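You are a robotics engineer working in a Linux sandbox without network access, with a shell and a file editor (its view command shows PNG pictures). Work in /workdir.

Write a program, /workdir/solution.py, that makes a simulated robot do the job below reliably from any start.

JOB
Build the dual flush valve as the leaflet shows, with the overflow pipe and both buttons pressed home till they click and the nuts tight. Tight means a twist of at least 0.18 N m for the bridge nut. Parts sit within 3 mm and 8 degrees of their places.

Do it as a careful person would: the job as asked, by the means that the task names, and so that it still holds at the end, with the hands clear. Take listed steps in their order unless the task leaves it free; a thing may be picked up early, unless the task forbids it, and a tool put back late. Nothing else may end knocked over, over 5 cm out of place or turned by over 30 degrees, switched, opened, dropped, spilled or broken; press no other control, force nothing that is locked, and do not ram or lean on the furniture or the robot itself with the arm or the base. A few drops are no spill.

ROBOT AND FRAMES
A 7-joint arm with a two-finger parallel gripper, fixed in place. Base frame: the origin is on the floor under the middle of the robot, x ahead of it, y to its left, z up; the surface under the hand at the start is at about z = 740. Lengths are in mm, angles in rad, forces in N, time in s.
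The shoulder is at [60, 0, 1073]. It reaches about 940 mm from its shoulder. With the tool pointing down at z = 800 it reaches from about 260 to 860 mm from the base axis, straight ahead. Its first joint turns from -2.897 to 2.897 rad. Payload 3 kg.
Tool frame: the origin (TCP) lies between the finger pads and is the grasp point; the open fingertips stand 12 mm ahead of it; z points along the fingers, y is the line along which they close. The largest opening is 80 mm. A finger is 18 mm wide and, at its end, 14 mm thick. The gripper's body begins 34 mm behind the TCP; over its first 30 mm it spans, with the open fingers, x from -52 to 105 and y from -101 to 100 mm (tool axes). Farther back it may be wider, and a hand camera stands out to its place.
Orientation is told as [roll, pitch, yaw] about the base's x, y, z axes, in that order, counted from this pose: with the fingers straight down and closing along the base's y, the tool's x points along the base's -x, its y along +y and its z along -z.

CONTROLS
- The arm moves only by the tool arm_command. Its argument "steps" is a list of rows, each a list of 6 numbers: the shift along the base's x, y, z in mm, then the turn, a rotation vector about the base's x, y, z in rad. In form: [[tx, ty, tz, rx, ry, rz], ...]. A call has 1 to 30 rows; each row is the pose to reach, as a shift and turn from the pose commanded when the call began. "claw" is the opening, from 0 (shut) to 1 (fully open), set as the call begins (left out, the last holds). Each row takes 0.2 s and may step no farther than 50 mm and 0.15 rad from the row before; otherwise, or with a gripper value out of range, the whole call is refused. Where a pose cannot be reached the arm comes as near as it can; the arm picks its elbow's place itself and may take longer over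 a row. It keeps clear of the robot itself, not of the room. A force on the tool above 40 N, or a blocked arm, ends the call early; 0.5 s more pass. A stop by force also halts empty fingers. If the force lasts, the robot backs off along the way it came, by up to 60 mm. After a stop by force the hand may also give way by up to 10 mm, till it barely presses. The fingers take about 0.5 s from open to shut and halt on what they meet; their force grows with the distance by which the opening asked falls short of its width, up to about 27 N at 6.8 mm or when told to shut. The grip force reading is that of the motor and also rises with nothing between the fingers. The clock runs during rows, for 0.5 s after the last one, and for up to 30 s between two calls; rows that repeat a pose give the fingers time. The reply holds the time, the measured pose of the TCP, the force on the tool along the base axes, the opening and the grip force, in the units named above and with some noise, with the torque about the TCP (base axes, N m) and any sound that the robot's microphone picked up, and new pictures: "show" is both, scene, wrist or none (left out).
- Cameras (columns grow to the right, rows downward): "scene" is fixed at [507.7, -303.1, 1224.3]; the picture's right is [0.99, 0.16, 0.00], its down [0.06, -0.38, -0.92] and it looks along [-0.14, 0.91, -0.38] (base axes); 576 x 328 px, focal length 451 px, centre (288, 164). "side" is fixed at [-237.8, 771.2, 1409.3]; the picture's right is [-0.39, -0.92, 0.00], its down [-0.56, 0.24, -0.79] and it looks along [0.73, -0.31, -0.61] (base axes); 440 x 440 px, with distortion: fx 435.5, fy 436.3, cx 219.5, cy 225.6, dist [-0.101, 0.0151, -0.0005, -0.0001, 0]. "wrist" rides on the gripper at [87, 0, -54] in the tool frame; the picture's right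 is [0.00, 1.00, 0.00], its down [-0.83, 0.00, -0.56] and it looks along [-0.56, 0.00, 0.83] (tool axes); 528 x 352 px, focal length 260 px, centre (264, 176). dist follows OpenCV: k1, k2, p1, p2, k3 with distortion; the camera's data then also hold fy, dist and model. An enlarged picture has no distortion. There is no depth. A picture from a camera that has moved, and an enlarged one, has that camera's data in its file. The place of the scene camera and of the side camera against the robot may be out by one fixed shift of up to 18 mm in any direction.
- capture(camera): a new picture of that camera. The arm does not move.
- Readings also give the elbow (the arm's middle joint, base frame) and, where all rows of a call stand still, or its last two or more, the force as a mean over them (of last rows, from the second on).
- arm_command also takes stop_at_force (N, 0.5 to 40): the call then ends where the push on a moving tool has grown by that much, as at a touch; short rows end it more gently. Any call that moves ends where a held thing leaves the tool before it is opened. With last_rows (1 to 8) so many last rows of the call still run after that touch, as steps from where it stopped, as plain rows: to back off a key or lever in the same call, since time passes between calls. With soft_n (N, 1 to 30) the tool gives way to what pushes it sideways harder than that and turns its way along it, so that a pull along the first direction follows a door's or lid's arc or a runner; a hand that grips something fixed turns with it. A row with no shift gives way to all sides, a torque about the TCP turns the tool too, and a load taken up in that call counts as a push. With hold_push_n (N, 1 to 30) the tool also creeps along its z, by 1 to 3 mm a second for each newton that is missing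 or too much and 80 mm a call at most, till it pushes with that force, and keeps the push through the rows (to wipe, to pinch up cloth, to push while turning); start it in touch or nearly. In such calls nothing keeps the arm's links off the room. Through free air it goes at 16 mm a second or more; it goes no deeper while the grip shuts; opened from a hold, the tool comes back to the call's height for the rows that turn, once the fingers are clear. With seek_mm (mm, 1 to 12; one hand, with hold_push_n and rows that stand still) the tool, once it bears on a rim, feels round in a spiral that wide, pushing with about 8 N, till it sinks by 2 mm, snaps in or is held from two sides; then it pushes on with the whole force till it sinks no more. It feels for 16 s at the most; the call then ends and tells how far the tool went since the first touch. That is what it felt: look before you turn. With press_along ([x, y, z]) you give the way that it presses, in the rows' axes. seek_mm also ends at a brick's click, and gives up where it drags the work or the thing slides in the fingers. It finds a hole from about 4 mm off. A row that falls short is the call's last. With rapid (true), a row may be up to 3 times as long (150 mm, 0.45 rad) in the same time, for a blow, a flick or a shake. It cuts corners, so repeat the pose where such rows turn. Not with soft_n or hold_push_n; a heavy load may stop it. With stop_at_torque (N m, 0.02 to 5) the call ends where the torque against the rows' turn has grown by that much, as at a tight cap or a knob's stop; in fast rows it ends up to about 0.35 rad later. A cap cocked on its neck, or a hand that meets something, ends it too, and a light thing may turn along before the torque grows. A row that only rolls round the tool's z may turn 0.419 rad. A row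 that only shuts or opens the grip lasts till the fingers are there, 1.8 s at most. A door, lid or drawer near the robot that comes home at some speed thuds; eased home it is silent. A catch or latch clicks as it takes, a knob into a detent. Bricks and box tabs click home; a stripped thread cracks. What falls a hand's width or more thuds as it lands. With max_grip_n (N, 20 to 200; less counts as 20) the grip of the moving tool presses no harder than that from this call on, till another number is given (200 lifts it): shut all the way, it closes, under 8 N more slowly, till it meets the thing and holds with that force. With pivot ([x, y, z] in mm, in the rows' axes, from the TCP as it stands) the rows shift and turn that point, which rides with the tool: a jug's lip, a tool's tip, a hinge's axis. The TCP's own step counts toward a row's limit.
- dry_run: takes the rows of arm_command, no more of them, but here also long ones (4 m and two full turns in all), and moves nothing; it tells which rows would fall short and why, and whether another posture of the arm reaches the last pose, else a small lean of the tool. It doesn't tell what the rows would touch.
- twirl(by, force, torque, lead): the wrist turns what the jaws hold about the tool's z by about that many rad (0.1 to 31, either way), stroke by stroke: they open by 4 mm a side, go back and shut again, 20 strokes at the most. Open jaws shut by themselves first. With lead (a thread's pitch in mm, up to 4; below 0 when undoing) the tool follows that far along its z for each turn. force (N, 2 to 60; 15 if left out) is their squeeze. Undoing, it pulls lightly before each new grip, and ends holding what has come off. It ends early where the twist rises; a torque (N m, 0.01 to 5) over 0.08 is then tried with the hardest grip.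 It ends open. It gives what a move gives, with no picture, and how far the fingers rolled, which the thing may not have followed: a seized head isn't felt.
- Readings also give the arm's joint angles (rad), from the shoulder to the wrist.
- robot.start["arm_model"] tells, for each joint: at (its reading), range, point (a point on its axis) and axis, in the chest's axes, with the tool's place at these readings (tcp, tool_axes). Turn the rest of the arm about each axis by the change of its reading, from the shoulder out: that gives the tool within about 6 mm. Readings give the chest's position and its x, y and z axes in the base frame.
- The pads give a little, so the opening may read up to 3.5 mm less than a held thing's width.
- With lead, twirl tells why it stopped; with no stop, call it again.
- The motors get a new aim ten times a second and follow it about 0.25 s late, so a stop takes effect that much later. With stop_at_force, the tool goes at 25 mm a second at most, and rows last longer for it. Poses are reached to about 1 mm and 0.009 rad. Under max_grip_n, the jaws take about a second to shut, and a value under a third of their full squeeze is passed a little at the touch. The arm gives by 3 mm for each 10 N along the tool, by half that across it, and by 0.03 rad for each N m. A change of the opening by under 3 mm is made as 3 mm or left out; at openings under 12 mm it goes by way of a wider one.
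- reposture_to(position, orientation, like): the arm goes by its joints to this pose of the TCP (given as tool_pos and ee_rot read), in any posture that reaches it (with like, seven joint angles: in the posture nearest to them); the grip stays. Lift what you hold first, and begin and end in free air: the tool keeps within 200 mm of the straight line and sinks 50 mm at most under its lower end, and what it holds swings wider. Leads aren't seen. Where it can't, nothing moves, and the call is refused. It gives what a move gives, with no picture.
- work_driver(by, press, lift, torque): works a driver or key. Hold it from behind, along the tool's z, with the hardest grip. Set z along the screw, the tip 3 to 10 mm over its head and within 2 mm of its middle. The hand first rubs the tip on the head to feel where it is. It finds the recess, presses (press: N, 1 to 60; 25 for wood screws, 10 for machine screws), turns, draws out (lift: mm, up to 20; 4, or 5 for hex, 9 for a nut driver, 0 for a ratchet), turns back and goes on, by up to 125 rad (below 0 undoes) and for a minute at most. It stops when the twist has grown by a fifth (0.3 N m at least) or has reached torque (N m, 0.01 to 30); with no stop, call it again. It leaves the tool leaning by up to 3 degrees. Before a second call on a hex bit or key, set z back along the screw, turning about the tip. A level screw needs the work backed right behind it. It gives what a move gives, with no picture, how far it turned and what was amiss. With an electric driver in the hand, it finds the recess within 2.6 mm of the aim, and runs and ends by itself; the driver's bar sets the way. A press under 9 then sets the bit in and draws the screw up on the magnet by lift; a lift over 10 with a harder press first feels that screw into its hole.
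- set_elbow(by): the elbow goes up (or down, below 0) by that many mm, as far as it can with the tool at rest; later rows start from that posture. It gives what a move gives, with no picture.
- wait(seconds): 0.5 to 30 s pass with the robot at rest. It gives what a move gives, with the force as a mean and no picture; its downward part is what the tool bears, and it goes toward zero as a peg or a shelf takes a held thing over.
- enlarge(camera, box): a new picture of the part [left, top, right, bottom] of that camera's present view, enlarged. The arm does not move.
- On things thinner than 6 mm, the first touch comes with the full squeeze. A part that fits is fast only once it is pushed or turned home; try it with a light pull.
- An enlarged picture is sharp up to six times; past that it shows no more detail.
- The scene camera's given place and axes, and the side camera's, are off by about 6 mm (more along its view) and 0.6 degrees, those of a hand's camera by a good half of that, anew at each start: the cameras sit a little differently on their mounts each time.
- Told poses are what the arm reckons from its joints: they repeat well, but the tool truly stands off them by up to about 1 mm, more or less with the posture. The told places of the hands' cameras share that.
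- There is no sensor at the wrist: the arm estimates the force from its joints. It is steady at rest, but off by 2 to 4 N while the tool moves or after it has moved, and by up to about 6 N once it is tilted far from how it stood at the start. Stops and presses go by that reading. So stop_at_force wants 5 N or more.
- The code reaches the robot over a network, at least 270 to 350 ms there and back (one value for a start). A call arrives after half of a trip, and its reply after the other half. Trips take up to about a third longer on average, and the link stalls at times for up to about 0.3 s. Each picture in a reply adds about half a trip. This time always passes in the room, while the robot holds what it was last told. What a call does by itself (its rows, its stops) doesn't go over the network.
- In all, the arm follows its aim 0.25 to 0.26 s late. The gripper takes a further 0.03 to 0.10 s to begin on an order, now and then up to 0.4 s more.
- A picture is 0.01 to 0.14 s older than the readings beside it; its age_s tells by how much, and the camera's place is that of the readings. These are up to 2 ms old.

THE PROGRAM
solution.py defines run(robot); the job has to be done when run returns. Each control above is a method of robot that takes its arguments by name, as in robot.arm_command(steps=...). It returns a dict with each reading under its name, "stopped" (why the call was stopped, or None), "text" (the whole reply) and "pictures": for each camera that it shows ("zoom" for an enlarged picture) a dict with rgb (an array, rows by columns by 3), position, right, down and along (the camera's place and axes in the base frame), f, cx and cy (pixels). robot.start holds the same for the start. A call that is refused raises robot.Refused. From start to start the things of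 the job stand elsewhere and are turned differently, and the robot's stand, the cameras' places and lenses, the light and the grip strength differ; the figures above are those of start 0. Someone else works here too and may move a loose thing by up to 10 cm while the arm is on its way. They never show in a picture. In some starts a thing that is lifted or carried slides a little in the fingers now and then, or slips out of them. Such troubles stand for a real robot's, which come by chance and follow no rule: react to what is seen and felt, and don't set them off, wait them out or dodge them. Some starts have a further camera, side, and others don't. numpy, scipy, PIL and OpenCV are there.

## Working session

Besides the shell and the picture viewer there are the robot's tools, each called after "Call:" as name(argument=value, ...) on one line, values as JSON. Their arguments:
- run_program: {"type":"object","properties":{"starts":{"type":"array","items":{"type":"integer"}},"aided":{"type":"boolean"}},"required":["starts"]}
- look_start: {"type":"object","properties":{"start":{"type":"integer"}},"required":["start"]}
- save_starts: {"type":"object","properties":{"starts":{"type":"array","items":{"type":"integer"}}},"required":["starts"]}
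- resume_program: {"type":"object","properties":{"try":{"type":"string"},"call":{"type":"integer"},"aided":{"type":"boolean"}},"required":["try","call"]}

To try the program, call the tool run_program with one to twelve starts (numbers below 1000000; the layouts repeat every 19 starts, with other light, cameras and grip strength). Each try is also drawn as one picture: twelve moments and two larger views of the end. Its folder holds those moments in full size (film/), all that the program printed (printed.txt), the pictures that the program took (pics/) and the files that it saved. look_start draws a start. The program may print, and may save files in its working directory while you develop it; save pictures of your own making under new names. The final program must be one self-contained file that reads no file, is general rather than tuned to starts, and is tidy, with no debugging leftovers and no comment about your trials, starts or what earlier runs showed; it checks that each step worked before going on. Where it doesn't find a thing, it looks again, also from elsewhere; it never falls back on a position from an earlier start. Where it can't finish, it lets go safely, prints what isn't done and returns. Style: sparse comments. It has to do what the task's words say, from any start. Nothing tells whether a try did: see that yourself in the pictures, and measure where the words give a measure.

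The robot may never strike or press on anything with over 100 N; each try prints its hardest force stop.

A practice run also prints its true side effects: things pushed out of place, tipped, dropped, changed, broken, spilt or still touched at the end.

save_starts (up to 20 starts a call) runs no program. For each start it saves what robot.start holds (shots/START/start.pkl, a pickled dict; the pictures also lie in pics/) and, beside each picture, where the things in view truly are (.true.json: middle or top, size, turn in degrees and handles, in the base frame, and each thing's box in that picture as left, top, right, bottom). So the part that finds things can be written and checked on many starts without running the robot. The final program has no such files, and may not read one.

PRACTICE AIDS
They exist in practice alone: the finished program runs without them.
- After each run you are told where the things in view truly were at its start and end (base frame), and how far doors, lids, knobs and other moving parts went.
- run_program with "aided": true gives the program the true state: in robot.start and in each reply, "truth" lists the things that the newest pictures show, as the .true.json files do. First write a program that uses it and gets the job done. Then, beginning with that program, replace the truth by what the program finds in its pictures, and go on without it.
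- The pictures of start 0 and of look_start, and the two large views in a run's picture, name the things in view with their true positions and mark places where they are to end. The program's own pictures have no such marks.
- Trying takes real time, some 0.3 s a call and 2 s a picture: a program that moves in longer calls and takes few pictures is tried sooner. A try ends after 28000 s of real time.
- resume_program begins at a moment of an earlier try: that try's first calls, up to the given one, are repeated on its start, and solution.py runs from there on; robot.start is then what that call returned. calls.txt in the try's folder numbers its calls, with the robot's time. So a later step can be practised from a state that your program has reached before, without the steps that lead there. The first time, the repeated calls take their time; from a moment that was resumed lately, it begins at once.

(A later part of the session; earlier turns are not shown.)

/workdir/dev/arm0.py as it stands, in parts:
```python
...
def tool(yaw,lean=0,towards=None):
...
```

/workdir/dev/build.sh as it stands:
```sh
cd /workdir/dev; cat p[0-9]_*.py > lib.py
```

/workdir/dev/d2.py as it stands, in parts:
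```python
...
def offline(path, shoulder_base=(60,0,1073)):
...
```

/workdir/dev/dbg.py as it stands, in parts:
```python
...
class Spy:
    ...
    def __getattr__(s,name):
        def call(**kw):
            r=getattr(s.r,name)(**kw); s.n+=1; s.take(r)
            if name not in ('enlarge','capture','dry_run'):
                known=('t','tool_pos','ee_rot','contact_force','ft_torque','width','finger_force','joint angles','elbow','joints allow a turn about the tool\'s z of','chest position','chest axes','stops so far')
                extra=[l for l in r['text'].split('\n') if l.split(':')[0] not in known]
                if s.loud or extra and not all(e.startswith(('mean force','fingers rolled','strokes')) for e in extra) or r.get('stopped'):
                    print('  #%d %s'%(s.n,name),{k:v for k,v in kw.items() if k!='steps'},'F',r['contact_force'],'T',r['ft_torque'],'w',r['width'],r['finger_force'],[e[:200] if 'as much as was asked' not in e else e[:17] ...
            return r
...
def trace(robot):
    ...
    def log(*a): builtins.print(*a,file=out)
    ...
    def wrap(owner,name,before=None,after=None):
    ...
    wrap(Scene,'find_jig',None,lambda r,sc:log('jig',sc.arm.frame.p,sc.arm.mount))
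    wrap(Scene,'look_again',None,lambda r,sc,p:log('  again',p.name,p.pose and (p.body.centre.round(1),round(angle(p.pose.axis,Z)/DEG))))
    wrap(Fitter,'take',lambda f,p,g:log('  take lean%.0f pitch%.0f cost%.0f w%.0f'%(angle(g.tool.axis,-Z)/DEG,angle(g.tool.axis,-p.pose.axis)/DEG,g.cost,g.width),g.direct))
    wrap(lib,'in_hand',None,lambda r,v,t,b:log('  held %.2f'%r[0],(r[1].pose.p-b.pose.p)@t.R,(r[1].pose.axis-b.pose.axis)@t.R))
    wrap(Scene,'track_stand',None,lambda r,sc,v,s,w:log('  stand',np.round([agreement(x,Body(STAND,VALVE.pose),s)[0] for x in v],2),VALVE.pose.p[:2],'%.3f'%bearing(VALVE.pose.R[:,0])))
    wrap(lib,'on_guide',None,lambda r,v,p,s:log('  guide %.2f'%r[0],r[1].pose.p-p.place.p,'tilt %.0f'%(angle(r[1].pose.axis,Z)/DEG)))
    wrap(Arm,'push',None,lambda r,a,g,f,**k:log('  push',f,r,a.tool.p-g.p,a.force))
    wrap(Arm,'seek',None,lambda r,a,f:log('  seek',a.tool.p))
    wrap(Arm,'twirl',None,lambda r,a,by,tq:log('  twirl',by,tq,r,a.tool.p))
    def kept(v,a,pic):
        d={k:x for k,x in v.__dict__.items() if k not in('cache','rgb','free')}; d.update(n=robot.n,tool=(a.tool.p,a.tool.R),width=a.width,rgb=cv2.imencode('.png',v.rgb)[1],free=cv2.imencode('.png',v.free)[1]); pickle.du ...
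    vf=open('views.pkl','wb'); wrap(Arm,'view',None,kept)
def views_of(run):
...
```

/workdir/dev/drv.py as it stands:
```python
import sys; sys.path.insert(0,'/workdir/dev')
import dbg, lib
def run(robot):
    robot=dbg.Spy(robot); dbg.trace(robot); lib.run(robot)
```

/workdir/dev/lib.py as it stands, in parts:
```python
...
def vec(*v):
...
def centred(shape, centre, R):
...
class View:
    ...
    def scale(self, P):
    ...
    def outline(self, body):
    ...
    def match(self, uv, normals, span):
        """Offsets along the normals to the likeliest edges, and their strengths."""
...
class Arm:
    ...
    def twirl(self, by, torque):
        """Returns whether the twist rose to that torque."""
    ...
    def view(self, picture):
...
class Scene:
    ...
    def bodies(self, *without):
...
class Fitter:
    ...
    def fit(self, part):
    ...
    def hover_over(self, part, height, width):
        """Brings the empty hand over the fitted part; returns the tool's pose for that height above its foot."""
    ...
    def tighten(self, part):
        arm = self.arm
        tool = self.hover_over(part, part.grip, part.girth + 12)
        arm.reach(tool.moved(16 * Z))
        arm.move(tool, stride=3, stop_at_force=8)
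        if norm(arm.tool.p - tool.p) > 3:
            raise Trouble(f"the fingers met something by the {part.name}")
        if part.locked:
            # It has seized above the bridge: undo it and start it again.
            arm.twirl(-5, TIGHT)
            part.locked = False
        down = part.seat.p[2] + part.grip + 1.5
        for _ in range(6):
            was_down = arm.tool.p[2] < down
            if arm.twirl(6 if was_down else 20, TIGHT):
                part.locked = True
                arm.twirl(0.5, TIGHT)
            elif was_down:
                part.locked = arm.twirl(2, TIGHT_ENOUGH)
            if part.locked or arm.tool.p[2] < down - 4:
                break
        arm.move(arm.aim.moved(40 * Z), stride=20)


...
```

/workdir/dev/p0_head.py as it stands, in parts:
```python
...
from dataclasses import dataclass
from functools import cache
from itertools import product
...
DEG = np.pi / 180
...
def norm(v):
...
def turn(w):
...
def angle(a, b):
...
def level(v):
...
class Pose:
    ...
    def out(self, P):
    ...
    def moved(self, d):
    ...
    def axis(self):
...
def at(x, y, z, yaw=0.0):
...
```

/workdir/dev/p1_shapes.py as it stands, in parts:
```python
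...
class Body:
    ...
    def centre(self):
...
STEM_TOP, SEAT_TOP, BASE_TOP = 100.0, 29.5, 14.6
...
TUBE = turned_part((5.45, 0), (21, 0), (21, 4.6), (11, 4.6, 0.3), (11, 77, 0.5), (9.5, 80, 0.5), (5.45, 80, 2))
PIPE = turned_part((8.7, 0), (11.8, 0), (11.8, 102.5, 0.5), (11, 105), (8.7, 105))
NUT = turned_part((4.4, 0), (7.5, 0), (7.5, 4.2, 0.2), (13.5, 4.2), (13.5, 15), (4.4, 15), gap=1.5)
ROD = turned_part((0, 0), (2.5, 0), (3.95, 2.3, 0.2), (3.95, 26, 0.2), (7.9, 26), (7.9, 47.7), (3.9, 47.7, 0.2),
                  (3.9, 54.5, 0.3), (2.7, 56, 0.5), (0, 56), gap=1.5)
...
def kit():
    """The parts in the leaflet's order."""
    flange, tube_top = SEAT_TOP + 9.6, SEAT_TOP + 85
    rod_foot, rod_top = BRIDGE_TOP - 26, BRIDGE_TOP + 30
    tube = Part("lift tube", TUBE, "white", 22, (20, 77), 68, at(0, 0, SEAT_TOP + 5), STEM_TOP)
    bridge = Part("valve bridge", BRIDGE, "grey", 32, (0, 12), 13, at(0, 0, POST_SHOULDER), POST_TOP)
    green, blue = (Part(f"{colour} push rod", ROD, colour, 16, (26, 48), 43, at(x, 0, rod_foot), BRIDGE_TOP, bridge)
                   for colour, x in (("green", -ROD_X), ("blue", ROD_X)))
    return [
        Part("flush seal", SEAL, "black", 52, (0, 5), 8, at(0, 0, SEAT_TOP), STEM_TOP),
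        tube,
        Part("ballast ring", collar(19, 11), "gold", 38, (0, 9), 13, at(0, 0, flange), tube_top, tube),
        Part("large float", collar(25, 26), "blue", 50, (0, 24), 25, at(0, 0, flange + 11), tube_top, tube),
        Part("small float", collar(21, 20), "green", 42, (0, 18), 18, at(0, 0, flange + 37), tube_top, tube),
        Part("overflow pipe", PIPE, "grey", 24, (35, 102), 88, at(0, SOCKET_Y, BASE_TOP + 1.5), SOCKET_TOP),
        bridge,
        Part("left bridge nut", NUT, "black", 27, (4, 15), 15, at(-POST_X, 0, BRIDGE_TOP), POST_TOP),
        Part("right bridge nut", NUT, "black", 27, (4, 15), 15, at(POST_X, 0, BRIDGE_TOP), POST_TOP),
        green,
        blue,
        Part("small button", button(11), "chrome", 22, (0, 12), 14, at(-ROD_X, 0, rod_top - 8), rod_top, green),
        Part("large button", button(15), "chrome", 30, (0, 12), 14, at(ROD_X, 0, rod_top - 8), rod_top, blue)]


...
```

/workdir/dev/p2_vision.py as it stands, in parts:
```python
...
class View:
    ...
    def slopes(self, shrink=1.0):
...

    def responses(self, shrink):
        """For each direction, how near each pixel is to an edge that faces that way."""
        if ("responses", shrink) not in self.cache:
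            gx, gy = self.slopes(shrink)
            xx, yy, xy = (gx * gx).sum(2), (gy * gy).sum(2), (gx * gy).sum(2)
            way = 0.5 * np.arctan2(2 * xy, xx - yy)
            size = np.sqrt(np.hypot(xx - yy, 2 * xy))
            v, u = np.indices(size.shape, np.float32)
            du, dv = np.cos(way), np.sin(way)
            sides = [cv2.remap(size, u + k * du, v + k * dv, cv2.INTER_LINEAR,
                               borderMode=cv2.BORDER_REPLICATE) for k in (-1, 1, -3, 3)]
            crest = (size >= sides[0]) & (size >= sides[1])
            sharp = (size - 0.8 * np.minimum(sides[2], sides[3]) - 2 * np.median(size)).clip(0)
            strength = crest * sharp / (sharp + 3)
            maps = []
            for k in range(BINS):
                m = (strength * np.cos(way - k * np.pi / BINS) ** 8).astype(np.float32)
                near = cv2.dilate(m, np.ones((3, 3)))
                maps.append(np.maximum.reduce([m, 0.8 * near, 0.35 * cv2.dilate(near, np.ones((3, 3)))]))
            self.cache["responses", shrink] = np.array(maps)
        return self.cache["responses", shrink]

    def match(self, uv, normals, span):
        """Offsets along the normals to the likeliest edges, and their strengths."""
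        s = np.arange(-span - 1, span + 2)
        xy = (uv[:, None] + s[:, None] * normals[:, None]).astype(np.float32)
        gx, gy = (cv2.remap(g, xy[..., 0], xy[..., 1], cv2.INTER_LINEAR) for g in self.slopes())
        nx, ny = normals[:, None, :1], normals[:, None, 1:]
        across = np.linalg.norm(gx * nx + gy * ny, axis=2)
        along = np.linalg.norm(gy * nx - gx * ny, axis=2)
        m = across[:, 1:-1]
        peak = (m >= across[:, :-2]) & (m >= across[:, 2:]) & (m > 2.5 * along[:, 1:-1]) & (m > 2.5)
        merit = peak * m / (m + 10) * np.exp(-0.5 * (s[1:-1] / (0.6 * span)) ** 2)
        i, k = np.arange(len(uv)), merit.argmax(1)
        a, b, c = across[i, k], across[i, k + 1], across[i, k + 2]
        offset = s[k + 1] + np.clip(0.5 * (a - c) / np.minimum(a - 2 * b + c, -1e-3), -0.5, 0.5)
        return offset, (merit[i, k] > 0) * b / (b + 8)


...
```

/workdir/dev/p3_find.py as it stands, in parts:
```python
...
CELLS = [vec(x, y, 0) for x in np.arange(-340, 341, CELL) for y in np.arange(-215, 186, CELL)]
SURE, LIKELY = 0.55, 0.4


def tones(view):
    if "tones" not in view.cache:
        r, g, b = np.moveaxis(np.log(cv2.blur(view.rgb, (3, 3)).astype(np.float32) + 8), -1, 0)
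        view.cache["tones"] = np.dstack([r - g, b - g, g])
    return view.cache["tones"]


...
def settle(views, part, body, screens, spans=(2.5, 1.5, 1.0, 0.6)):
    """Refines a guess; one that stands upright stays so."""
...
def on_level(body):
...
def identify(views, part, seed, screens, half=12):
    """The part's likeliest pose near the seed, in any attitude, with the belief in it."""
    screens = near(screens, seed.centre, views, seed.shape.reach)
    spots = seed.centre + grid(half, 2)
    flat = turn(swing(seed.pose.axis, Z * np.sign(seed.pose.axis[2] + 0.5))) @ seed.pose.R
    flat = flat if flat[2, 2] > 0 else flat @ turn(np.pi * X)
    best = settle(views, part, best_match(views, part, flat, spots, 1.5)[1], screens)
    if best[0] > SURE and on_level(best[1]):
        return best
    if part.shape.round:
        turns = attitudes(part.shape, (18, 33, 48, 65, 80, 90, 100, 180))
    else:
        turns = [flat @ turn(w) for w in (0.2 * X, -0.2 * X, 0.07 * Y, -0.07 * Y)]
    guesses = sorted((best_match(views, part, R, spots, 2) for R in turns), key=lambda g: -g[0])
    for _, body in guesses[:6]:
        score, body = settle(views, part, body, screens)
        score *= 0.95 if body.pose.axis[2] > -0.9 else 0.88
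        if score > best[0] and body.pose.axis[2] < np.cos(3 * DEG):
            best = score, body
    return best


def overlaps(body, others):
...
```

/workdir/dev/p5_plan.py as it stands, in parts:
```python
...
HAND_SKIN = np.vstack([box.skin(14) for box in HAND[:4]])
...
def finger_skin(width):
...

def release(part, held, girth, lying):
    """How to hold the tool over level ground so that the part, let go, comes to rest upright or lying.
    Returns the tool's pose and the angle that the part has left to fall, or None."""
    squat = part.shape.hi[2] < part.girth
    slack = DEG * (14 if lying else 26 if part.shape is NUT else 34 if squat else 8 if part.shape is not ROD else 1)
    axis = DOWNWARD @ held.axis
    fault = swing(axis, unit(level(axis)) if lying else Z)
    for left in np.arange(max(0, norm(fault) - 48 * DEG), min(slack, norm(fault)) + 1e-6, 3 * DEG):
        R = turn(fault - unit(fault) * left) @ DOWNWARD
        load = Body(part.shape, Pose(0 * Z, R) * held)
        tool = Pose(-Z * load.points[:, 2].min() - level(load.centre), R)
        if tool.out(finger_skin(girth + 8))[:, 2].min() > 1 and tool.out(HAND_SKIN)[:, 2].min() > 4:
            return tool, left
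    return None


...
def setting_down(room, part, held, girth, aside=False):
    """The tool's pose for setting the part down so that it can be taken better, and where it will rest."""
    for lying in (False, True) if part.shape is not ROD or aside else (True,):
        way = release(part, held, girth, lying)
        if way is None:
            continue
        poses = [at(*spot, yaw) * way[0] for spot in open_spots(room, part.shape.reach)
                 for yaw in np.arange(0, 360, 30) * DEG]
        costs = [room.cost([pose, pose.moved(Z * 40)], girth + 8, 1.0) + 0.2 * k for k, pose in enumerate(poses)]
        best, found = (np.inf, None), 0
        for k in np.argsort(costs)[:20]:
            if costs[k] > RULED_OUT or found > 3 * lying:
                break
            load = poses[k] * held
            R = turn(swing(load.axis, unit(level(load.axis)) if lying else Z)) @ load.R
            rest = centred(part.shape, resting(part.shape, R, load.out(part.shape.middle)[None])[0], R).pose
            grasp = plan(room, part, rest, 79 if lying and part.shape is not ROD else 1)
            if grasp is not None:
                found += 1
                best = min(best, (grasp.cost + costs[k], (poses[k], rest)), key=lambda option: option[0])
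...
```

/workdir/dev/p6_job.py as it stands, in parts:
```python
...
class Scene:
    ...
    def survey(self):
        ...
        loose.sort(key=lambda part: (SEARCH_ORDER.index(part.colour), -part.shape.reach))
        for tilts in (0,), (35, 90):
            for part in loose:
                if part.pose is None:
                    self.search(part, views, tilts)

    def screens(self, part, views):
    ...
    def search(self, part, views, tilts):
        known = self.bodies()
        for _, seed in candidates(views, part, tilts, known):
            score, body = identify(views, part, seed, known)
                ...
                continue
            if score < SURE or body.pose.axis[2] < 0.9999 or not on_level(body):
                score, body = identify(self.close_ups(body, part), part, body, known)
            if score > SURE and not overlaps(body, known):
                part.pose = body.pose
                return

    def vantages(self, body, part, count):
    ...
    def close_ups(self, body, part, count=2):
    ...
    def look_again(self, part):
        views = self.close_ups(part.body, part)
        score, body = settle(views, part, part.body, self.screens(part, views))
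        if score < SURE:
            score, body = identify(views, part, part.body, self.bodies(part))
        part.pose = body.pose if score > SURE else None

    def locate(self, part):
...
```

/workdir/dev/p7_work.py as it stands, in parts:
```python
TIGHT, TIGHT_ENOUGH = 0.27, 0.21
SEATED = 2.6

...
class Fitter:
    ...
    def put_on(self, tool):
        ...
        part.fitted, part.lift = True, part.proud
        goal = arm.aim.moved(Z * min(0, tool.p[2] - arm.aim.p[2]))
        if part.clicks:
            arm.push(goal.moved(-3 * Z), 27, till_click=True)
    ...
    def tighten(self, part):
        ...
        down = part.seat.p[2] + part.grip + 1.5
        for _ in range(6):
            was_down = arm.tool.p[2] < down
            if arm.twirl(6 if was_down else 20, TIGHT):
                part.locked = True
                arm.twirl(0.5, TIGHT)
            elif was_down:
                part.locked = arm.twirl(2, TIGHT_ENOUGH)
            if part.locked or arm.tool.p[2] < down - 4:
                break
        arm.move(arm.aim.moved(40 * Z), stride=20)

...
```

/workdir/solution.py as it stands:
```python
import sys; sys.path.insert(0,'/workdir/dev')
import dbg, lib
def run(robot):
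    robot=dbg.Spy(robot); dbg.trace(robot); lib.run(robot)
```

```bash
cd /workdir/dev; python3 - <<'EOF'
s=open('p2_vision.py').read()
s=s.replace('''        gx, gy = (cv2.remap(g, xy[..., 0], xy[..., 1], cv2.INTER_LINEAR) for g in self.slopes())
''','''        gx, gy = (cv2.remap(g, xy[..., 0], xy[..., 1], cv2.INTER_LINEAR) / self.grain for g in self.slopes())
''')
s=s.replace('''    def responses(self, shrink):''','''    @cached_property
    def grain(self):
        return float(np.clip(np.median(np.linalg.norm(self.slopes()[0][::3, ::3], axis=2)), 0.55, 1.2))

    def responses(self, shrink):''')
open('p2_vision.py','w').write(s)
s=open('p0_head.py').read()
s=s.replace("from functools import cache","from functools import cache, cached_property")
open('p0_head.py','w').write(s)
s=open('p3_find.py').read()
s=s.replace('''    for _, body in guesses[:6]:
        score, body = settle(views, part, body, screens)
        score *= 0.95 if body.pose.axis[2] > -0.9 else 0.88
        if score > best[0] and body.pose.axis[2] < np.cos(3 * DEG):
            best = score, body
    return best
''','''    fits = [settle(views, part, body, screens) for _, body in guesses[:6]]
    for _, body in sorted(fits, key=lambda fit: -fit[0])[:2 * part.shape.round]:
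        # A fit may be right but for being end for end, or stuck at a slightly wrong lean.
        R = body.pose.R
        for T in [turn(np.pi * R[:, 0])] + [turn(0.2 * side * R[:, k]) for side in (1, -1) for k in (0, 1)]:
            fits.append(settle(views, part, centred(part.shape, body.centre, T @ R), screens))
        fits.append(settle(views, part, fits[-5][1], screens))
    for score, body in fits:
        score *= 0.95 if body.pose.axis[2] > -0.9 else 0.88
        if score > best[0] and body.pose.axis[2] < np.cos(3 * DEG):
            best = score, body
    return best
''')
open('p3_find.py','w').write(s)
EOF
sh build.sh; python3 d4.py; python3 mont.py /workdir/v1.png 2 1 /tmp/oa0.png /tmp/oa1.png
cat > d6.py <<'EOF'
from d2 import *
import re,sys
s=int(sys.argv[1]); run='/workdir/runs/025_start%d'%s
V=views_of(run); ns=sorted(V); log=open(run+'/log.txt').read()
marks=[(m[1],int(m[2])) for m in re.finditer(r'== bring (.*) #(\d+)',log)]
if s==1: marks=[('?',n-1) for n in (63,69,75,81,88,92,98,105,112,122,128,140)]
for name,n0 in marks:
    a,b=[V[n] for n in ns if n>n0][:2]
    sc=offline(run+'/state%d.pkl'%(n0 if s!=1 else 148))
    rays=[np.append((v.size/2-v.c)/v.f,1)@v.axes for v in (a,b)]
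    t=np.linalg.lstsq(np.c_[rays[0],-rays[1]],b.eye-a.eye,rcond=None)[0]; c=a.eye+t[0]*rays[0]
    me=[p for p in sc.parts if p.name==name]; known=sc.bodies(*me); out=[]
    for k in (1,5,7,11,12)+((4,9) if 'green' in name or 'small f' in name else ()):
        p=sc.parts[k]
        if p.name in name: continue
        t0=time.time(); score,body=identify([a,b],p,centred(p.shape,c,np.eye(3)),known); out.append('%s %.2f'%(p.name[:7],score))
    if me: out.append('TRUE %.2f'%settle([a,b],me[0],me[0].body,known)[0])
    print(name,c.round(),*out,'%.0fs'%(time.time()-t0),flush=True)
EOF
export OMP_NUM_THREADS=1 OPENBLAS_NUM_THREADS=1; (timeout 550 python3 d6.py 1 > /tmp/a.txt 2>&1 & timeout 550 python3 d6.py 12 > /tmp/b.txt 2>&1; wait); cat /tmp/a.txt /tmp/b.txt
```

```text
a 0.63 [139.06 100.21   1.59] [0.01 1.   0.1 ] [(array([0.72, 1.  ]), array([1.], dtype=float32)), (array([0.67, 1.  ]), array([1.], dtype=float32))]
[250, 252, 1109, 1112]
b 0.53 [217.76 -70.53  14.33] [-0.85 -0.5  -0.15] [(array([0.68, 1.  ]), array([1.], dtype=float32)), (array([0.48, 1.  ]), array([1.], dtype=float32))]
c 0.49 [217.52 -71.83  14.69] [-0.85 -0.52 -0.1 ] [(array([0.7, 1. ]), array([1.], dtype=float32)), (array([0.39, 1.  ]), array([1.], dtype=float32))]
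? [-189. -204.    8.] lift tu 0.22 overflo 0.18 left br 0.23 small b 0.28 large b 0.19 0s
? [ -35. -175.   12.] lift tu 0.13 overflo 0.19 left br 0.20 small b 0.35 large b 0.41 0s
? [-172.   89.   19.] lift tu 0.10 overflo 0.11 left br 0.22 small b 0.14 large b 0.25 0s
? [-167.  -65.    5.] lift tu 0.22 overflo 0.16 left br 0.21 small b 0.54 large b 0.23 0s
? [ 95. -84.   6.] lift tu 0.19 overflo 0.18 left br 0.41 small b 0.31 large b 0.33 0s
? [-104. -189.    7.] lift tu 0.19 overflo 0.23 left br 0.35 small b 0.38 large b 0.30 0s
? [ 191. -172.    7.] lift tu 0.21 overflo 0.23 left br 0.25 small b 0.22 large b 0.13 1s
? [-238.  143.    6.] lift tu 0.58 overflo 0.18 left br 0.59 small b 0.33 large b 0.43 0s
? [291.  56.   7.] lift tu 0.20 overflo 0.25 left br 0.42 small b 0.29 large b 0.49 0s
? [-67.  81.  18.] lift tu 0.36 overflo 0.26 left br 0.39 small b 0.37 large b 0.34 1s
? [-138.   81.   12.] lift tu 0.15 overflo 0.23 left br 0.24 small b 0.23 large b 0.21 0s
? [-83.  81.  14.] lift tu 0.23 overflo 0.25 left br 0.31 small b 0.29 large b 0.30 1s
flush seal [-140.   30.   12.] lift tu 0.15 overflo 0.18 left br 0.21 small b 0.17 large b 0.19 TRUE 0.75 1s
lift tube [-214.    3.   39.] overflo 0.21 left br 0.25 small b 0.38 large b 0.30 TRUE 0.66 0s
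ballast ring [-300. -202.    3.] lift tu 0.21 overflo 0.12 left br 0.16 small b 0.42 large b 0.21 TRUE 0.84 0s
large float [-212. -131.   14.] lift tu 0.14 overflo 0.14 left br 0.09 small b 0.18 large b 0.18 TRUE 0.75 0s
small float [ -95. -194.   11.] lift tu 0.17 overflo 0.20 left br 0.10 small b 0.17 large b 0.17 green p 0.29 TRUE 0.74 0s
overflow pipe [-274.  -36.   53.] lift tu 0.20 left br 0.29 small b 0.27 large b 0.26 TRUE 0.74 0s
valve bridge [ 190. -151.    7.] lift tu 0.16 overflo 0.24 left br 0.34 small b 0.31 large b 0.28 TRUE 0.89 0s
left bridge nut [ -35. -111.    9.] lift tu 0.16 overflo 0.22 small b 0.35 large b 0.37 TRUE 0.73 0s
right bridge nut [ 128. -203.    4.] lift tu 0.19 overflo 0.25 left br 0.72 small b 0.29 large b 0.33 TRUE 0.73 0s
right bridge nut [-160. -131.    8.] lift tu 0.17 overflo 0.19 left br 0.73 small b 0.42 large b 0.40 TRUE 0.72 0s
green push rod [204.  93.  18.] lift tu 0.11 overflo 0.08 left br 0.16 small b 0.22 large b 0.25 small f 0.14 TRUE 0.73 0s
blue push rod [-118.  -20.   28.] lift tu 0.23 overflo 0.22 left br 0.21 small b 0.18 large b 0.17 TRUE 0.82 0s
small button [203. -34.   7.] lift tu 0.15 overflo 0.25 left br 0.30 large b 0.26 TRUE 0.86 0s
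large button [  51. -106.    9.] lift tu 0.17 overflo 0.32 left br 0.40 small b 0.27 TRUE 0.81 0s
```

```bash
cd /workdir/dev; cat >> dbg.py <<'EOF'
def marked(view,body,screens=(),k=3):
    """Crop with the edge points coloured by support."""
    P,uv,n,w=view.outline(body); limit=max(1.0,.4*view.scale(body.centre)); off,st=view.match(uv,n,int(limit+1.5)); good=np.minimum(2.5*st,1)*(abs(off)<limit)
    g=view.rgb[...,::-1].astype(float); im=cv2.resize((g*140/g.mean()).clip(0,255).astype(np.uint8),None,fx=k,fy=k,interpolation=cv2.INTER_CUBIC)
    for (u,v),q,ww in zip((uv+.5)*k-.5,good,w): cv2.circle(im,(int(round(u)),int(round(v))),1,(0,int(255*q),int(255*(1-q))),-1)
    lo=((uv.min(0)-15)*k).clip(0).astype(int); hi=((uv.max(0)+15)*k).astype(int); return im[lo[1]:hi[1],lo[0]:hi[0]]
def side(ims,name='/workdir/v1.png'):
    h=max(i.shape[0] for i in ims); cv2.imwrite(name,np.hstack([cv2.copyMakeBorder(i,0,h-i.shape[0],0,4,0) for i in ims]))
EOF
cat > d7.py <<'EOF'
from d2 import *
run='/workdir/runs/025_start1'
V=views_of(run); sc=offline(run+'/state1106.pkl'); p=sc.parts[1]; vs=[V[1109],V[1112]]; known=sc.bodies(p)
s,b=identify(vs,p,centred(p.shape,vec(218,-71,15),np.eye(3)),known); print(s,[v.grain for v in vs],b.centre,b.pose.axis)
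for i in range(4):
    s,b=settle(vs,p,b,known); print(s,b.centre,b.pose.axis)
side([marked(v,b) for v in vs])
EOF
python3 d7.py
```

```text
0.49203062 [0.665452241897583, 0.7113026976585388] [217.52 -71.83  14.69] [-0.85 -0.52 -0.1 ]
0.5167923 [217.65 -71.72  14.65] [-0.85 -0.51 -0.11]
0.5777251 [218.22 -71.21  14.39] [-0.86 -0.49 -0.15]
0.59318954 [218.23 -71.24  14.4 ] [-0.86 -0.5  -0.15]
0.5941928 [218.22 -71.21  14.34] [-0.86 -0.5  -0.15]
```

View /workdir/v1.png

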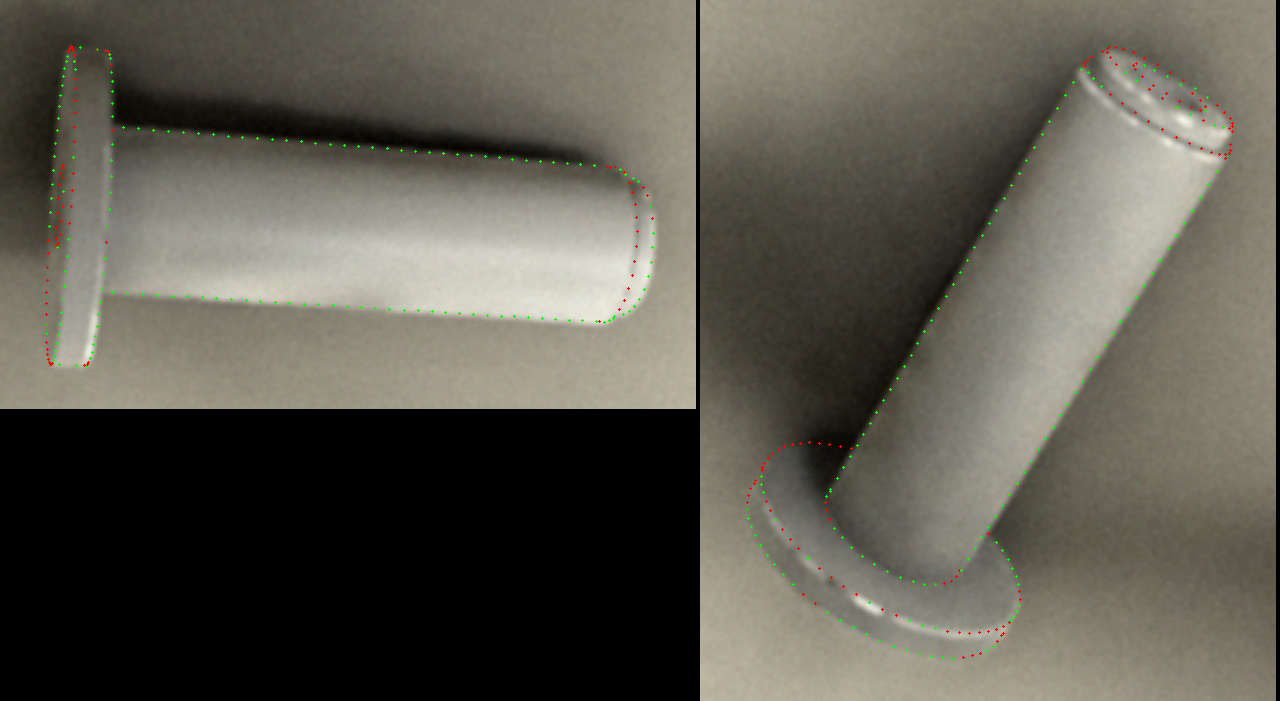

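```bash
cd /workdir/dev; sed 's/^s=int/View.grain=1.0\ns=int/' d6.py > d6b.py; export OMP_NUM_THREADS=1 OPENBLAS_NUM_THREADS=1; (timeout 550 python3 d6b.py 1 > /tmp/a2.txt 2>&1 & timeout 550 python3 d6b.py 12 > /tmp/b2.txt 2>&1; wait); python3 - <<'EOF'
import re,numpy as np
for fs in ('a','b'),('a2','b2'):
    t=''.join(open('/tmp/%s.txt'%f).read() for f in fs); t=re.sub(r'(right bridge nut.*)left br [\d.]+',r'\1',t)
    for k in 'lift tu','overflo','left br','small b','large b','TRUE':
        v=np.sort([float(x) for x in re.findall(k+r' (0\.\d+)',t)]); print(k,v[:6] if k=='TRUE' else v[-5:],end=' | ')
    print()
EOF
sed 's/^run=/View.grain=1.0\nrun=/' d4.py > /tmp/d4b.py; PYTHONPATH=. python3 /tmp/d4b.py | cut -c1-60
```

```text
lift tu [0.22 0.23 0.23 0.36 0.58] | overflo [0.25 0.25 0.25 0.26 0.32] | left br [0.39 0.4  0.41 0.42 0.59] | small b [0.38 0.38 0.42 0.42 0.54] | large b [0.37 0.4  0.41 0.43 0.49] | TRUE [0.66 0.72 0.73 0.73 0.73 0.74] | 
lift tu [0.21 0.21 0.21 0.33 0.58] | overflo [0.24 0.24 0.25 0.25 0.27] | left br [0.37 0.37 0.38 0.41 0.63] | small b [0.37 0.41 0.42 0.47 0.52] | large b [0.35 0.38 0.38 0.43 0.44] | TRUE [0.65 0.69 0.7  0.7  0.72 0.73] | Traceback (most recent call last):
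  File "/tmp/d4b.py", line 1, in <module>
    from d2 import *
  File "/workdir/dev/d2.py", line 1, in <module>
    from dbg import *
  File "/workdir/dev/dbg.py", line 2, in <module>
    import lib, pickle, time, cv2, numpy as np
  File "/workdir/dev/lib.py", line 7, in <module>
    import cv2
ModuleNotFoundError: No module named 'cv2'
```

```bash
cd /workdir/dev; python3 - <<'EOF'
def sub(f,*pairs):
    s=open(f).read()
    for a,b in zip(pairs[::2],pairs[1::2]):
        assert a in s,(f,a); s=s.replace(a,b)
    open(f,'w').write(s)
open('ed.py','w').write('''def sub(f,*pairs):
    s=open(f).read()
    for a,b in zip(pairs[::2],pairs[1::2]):
        assert a in s,(f,a); s=s.replace(a,b)
    open(f,'w').write(s)
''')
sub('p2_vision.py',' / self.grain for g',' for g','''    @cached_property
    def grain(self):
        return float(np.clip(np.median(np.linalg.norm(self.slopes()[0][::3, ::3], axis=2)), 0.55, 1.2))

''','')
sub('p0_head.py',', cached_property','')
sub('p3_find.py','''        fits.append(settle(views, part, fits[-5][1], screens))
''','''        fits.append(settle(views, part, fits[-5][1], screens))
    for _ in range(3):
        fits.append(settle(views, part, max(fits, key=lambda fit: fit[0])[1], screens))
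''','''def tones(view):''','''def enough_for(part):
    """The belief needed in a part: chance likenesses are rarer for long ones."""
    return 0.42 if part.shape.reach > 45 else 0.52


def tones(view):''','SURE, LIKELY = 0.55, 0.4','SURE, LIKELY = 0.55, 0.4')
sub('p6_job.py','''        for tilts in (0,), (35, 90):
            for part in loose:
                if part.pose is None:
                    self.search(part, views, tilts)
''','''        doubtful = []
        for tilts, part in product([(0,), (35, 90)], loose):
            if part.pose is None:
                doubtful += self.search(part, views, tilts)
        for _, part, body in sorted(doubtful, key=lambda find: -find[0]):
            if part.pose is None and not overlaps(body, self.bodies()):
                part.pose = body.pose
''','''        known = self.bodies()
        for _, seed''','''        """Sets the part's pose if it shows beyond doubt; else returns the doubtful finds."""
        known, doubtful = self.bodies(), []
        for _, seed''','''            if score < SURE or body.pose.axis[2] < 0.9999 or not on_level(body):
                score, body = identify(self.close_ups(body, part), part, body, known)
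            if score > SURE and not overlaps(body, known):
                part.pose = body.pose
                return
''','''            if score < 0.65 or body.pose.axis[2] < 0.9999 or not on_level(body):
                score, body = identify(self.close_ups(body, part), part, body, known)
            margin = score - enough_for(part)
            if margin > 0.13 and not overlaps(body, known):
                part.pose = body.pose
                return []
            if margin > 0:
                doubtful.append((margin, part, body))
        return doubtful
''','''        views = self.close_ups(part.body, part)
        score, body = settle(views, part, part.body, self.screens(part, views))
        if score < SURE:
            score, body = identify(views, part, part.body, self.bodies(part))
        part.pose = body.pose if score > SURE else None
''','''        for count in 2, 4:
            views = self.close_ups(part.body, part, count)
            score, body = settle(views, part, part.body, self.screens(part, views))
            if score < 0.6 or body.pose.axis[2] < 0.9999:
                score, body = max((score, body), identify(views, part, part.body, self.bodies(part)),
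                                  key=lambda fit: fit[0])
            if abs(score - enough_for(part) + 0.05) > 0.1:
                break
        part.pose = body.pose if score > enough_for(part) - 0.04 else None
''')
sub('p1_shapes.py','flange, tube_top = SEAT_TOP + 9.6, SEAT_TOP + 85','flange, tube_top = SEAT_TOP + 10.5, SEAT_TOP + 85.5','at(0, 0, SEAT_TOP + 5), STEM_TOP','at(0, 0, SEAT_TOP + 5.5), STEM_TOP','flange + 11)','flange + 11.2)','flange + 37)','flange + 37.4)','rod_top - 8','rod_top - 7.4')
sub('p5_plan.py','''def release(part, held, girth, lying):''','''def release(part, held, girth, lying, leeway=1.0):''','''    squat = part.shape.hi[2] < part.girth
    slack = DEG * (14 if lying else 26 if part.shape is NUT else 34 if squat else 8 if part.shape is not ROD else 1)
''','''    slack = leeway * DEG * (14 if lying else {NUT: 24, TUBE: 13, PIPE: 6, ROD: 1}.get(part.shape, 32))
''','''if tool.out(finger_skin(girth + 8))[:, 2].min() > 1 and tool.out(HAND_SKIN)[:, 2].min() > 4:''','''if min(tool.out(finger_skin(girth + 8))[:, 2].min(), tool.out(HAND_SKIN)[:, 2].min() - 3) > 4 - 3 * leeway:''',
'way = release(part, held, girth, lying)','way = release(part, held, girth, lying) or release(part, held, girth, lying, 1.25)')
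sub('p7_work.py','SEATED = 2.6','SEATED = 3.0','''        goal = arm.aim.moved(Z * min(0, tool.p[2] - arm.aim.p[2]))
''','''        # A short part has led the hand to where it goes in; a tall one has rather leant over.
        goal = arm.aim.moved(Z * min(0, tool.p[2] - arm.aim.p[2]) + level(tool.p - arm.aim.p) * part.grip / 100)
''','''        for _ in range(6):
            was_down = arm.tool.p[2] < down
            if arm.twirl(6 if was_down else 20, TIGHT):
                part.locked = True
                arm.twirl(0.5, TIGHT)
            elif was_down:
                part.locked = arm.twirl(2, TIGHT_ENOUGH)
            if part.locked or arm.tool.p[2] < down - 4:
                break
''','''        stops, misses = 0, 0
        while stops < 2 and misses < 8 and arm.tool.p[2] > down - 5:
            # A weak grip may slip short of the full torque.
            by = 2.5 if stops or misses > 3 else 6 if arm.tool.p[2] < down else 20
            tight = arm.twirl(by, TIGHT if misses < 4 else TIGHT_ENOUGH)
            stops, misses = stops + tight, misses + (not tight)
        part.locked = stops > 0
''')
sub('dbg.py',"log('  twirl',by,tq,r,a.tool.p))","log('  twirl',by,tq,r,a.tool.p,a.reply.get('fingers rolled'),a.reply.get('strokes'),'' if r else a.reply['stopped']))\n    wrap(lib,'identify',None,lambda r,v,p,seed,*a:r[0]>.3 and log('    id',p.name,[x.n for x in v] if len(v)<5 else 'pan','%.2f'%r[0],r[1].centre.round(),round(angle(r[1].pose.axis,Z)/DEG)))",
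"    def kept(v,a,pic):\n","    def kept(v,a,pic):\n        v.n=robot.n\n","if name not in ('enlarge','capture','dry_run'):","if name not in ('enlarge','capture','dry_run','twirl') or r.get('heard'):",
"{k:v for k,v in kw.items() if k!='steps'},'F',r['contact_force'],'T',r['ft_torque'],'w',r['width'],r['finger_force'],","[k for k in kw if k!='steps'],'F',r['contact_force'],'w',r['width'],")
EOF
sh build.sh; python3 d4.py | cut -c1-70; sh par.sh g0.py | cut -c1-220
```

```text
a 0.62 [139.05 100.2    1.6 ] [0.  1.  0.1] [(array([0.72, 1.  ]), arr
[250, 252, 1109, 1112]
b 0.54 [217.7  -70.44  14.11] [-0.85 -0.5  -0.15] [(array([0.7, 1. ]),
c 0.48 [217.51 -71.83  14.66] [-0.85 -0.52 -0.1 ] [(array([0.67, 1.  ]
 0 26s ltub:[l10 p10 g12 c42] rnut:[l9 p9 g6 c49] brod:[l20 p90 g5 c157 ax]>(207,-155 l0 t90)[l38 p52 g8 c46]
 1 30s ltub:[l24 p116 g4 c227]>(243,-37 l26 t90)[l37 p53 g9 c103]>(220,-70 l48 t5)[l0 p0 g12 c19] vbri:[l5 p5 g12 c40] brod:[l5 p5 g12 c22] sbut:[l11 p80 g6 c124]>(-160,-150 l48 t32)[l0 p0 g12 c20]
 2 25s ltub:[l10 p10 g12 c43] lnut:[l3 p94 g12 c172]>(-224,-144 l4 t90)[l22 p68 g12 c109]>(-220,-150 l45 t23)[l0 p0 g12 c20] sbut:[l0 p0 g3 c45] lbut:[l8 p39 g5 c106]>(180,-130 l27 t12)[l0 p0 g12 c20]
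 3  4s sflo:[l5 p5 g9 c35] lnut:[l10 p10 g10 c41]
 4 21s grod:[l5 p5 g10 c26] brod:[l8 p85 g5 c119]>(-196,-124 l5 t90)[l40 p50 g9 c44]
 5 30s sflo:[l13 p10 g12 c44] rnut:[l5 p5 g8 c31] grod:[l8 p98 g10 c107]>(180,-138 l8 t90)[l40 p50 g6 c47] sbut:[l10 p10 g8 c44]
 6 17s ltub:[l13 p13 g12 c50] lbut:[l7 p7 g6 c47]
 7  5s grod:[l5 p5 g12 c23] lbut:[l15 p15 g11 c55]
 8  5s rnut:[l10 p10 g10 c39]
 9 18s ltub:[l24 p24 g12 c82]>(40,-130 l24 t0)[l0 p0 g12 c19] sflo:[l26 p0 g9 c51] rnut:[l1 p45 g12 c74]>(-220,-150 l45 t0)[l0 p0 g12 c19] grod:[l5 p5 g7 c26]
10  4s
11 12s vbri:[l27 p27 g8 c93]>(-140,-150 l27 t0)[l0 p0 g12 c21] lnut:[l5 p5 g12 c32] rnut:[l25 p68 g6 c179]>(-220,-150 l48 t20)[l0 p0 g12 c19]
12 32s brin:[l24 p0 g4 c63] lnut:[l3 p45 g12 c77]>(-160,-130 l45 t0)[l0 p0 g8 c19] brod:[l15 p15 g9 c27]
13  8s brin:[l22 p0 g12 c46]
14  4s
15  8s lnut:[l10 p10 g6 c50] rnut:[l0 p50 g12 c84]>(-200,-130 l45 t5)[l0 p0 g12 c20]
16  5s rnut:[l5 p15 g11 c41] grod:[l10 p10 g8 c26]
17  4s lnut:[l15 p5 g12 c38]
18  7s grod:[l15 p15 g6 c33] sbut:[l18 p15 g12 c54]
```

```bash
cd /workdir/dev; python3 - <<'EOF'
from ed import sub
sub('p7_work.py','tool = self.hover_over(part, part.grip, part.girth + 12)','tool = self.hover_over(part, part.grip + 2, part.girth + 12)','down = part.seat.p[2] + part.grip + 1.5','down = part.seat.p[2] + part.grip + 3.5')
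EOF
sh build.sh; python3 -c "import dbg"; cp lib.py ../solution_backup_v1.py; cp drv.py ../solution.py
```

```text
(no output)
```

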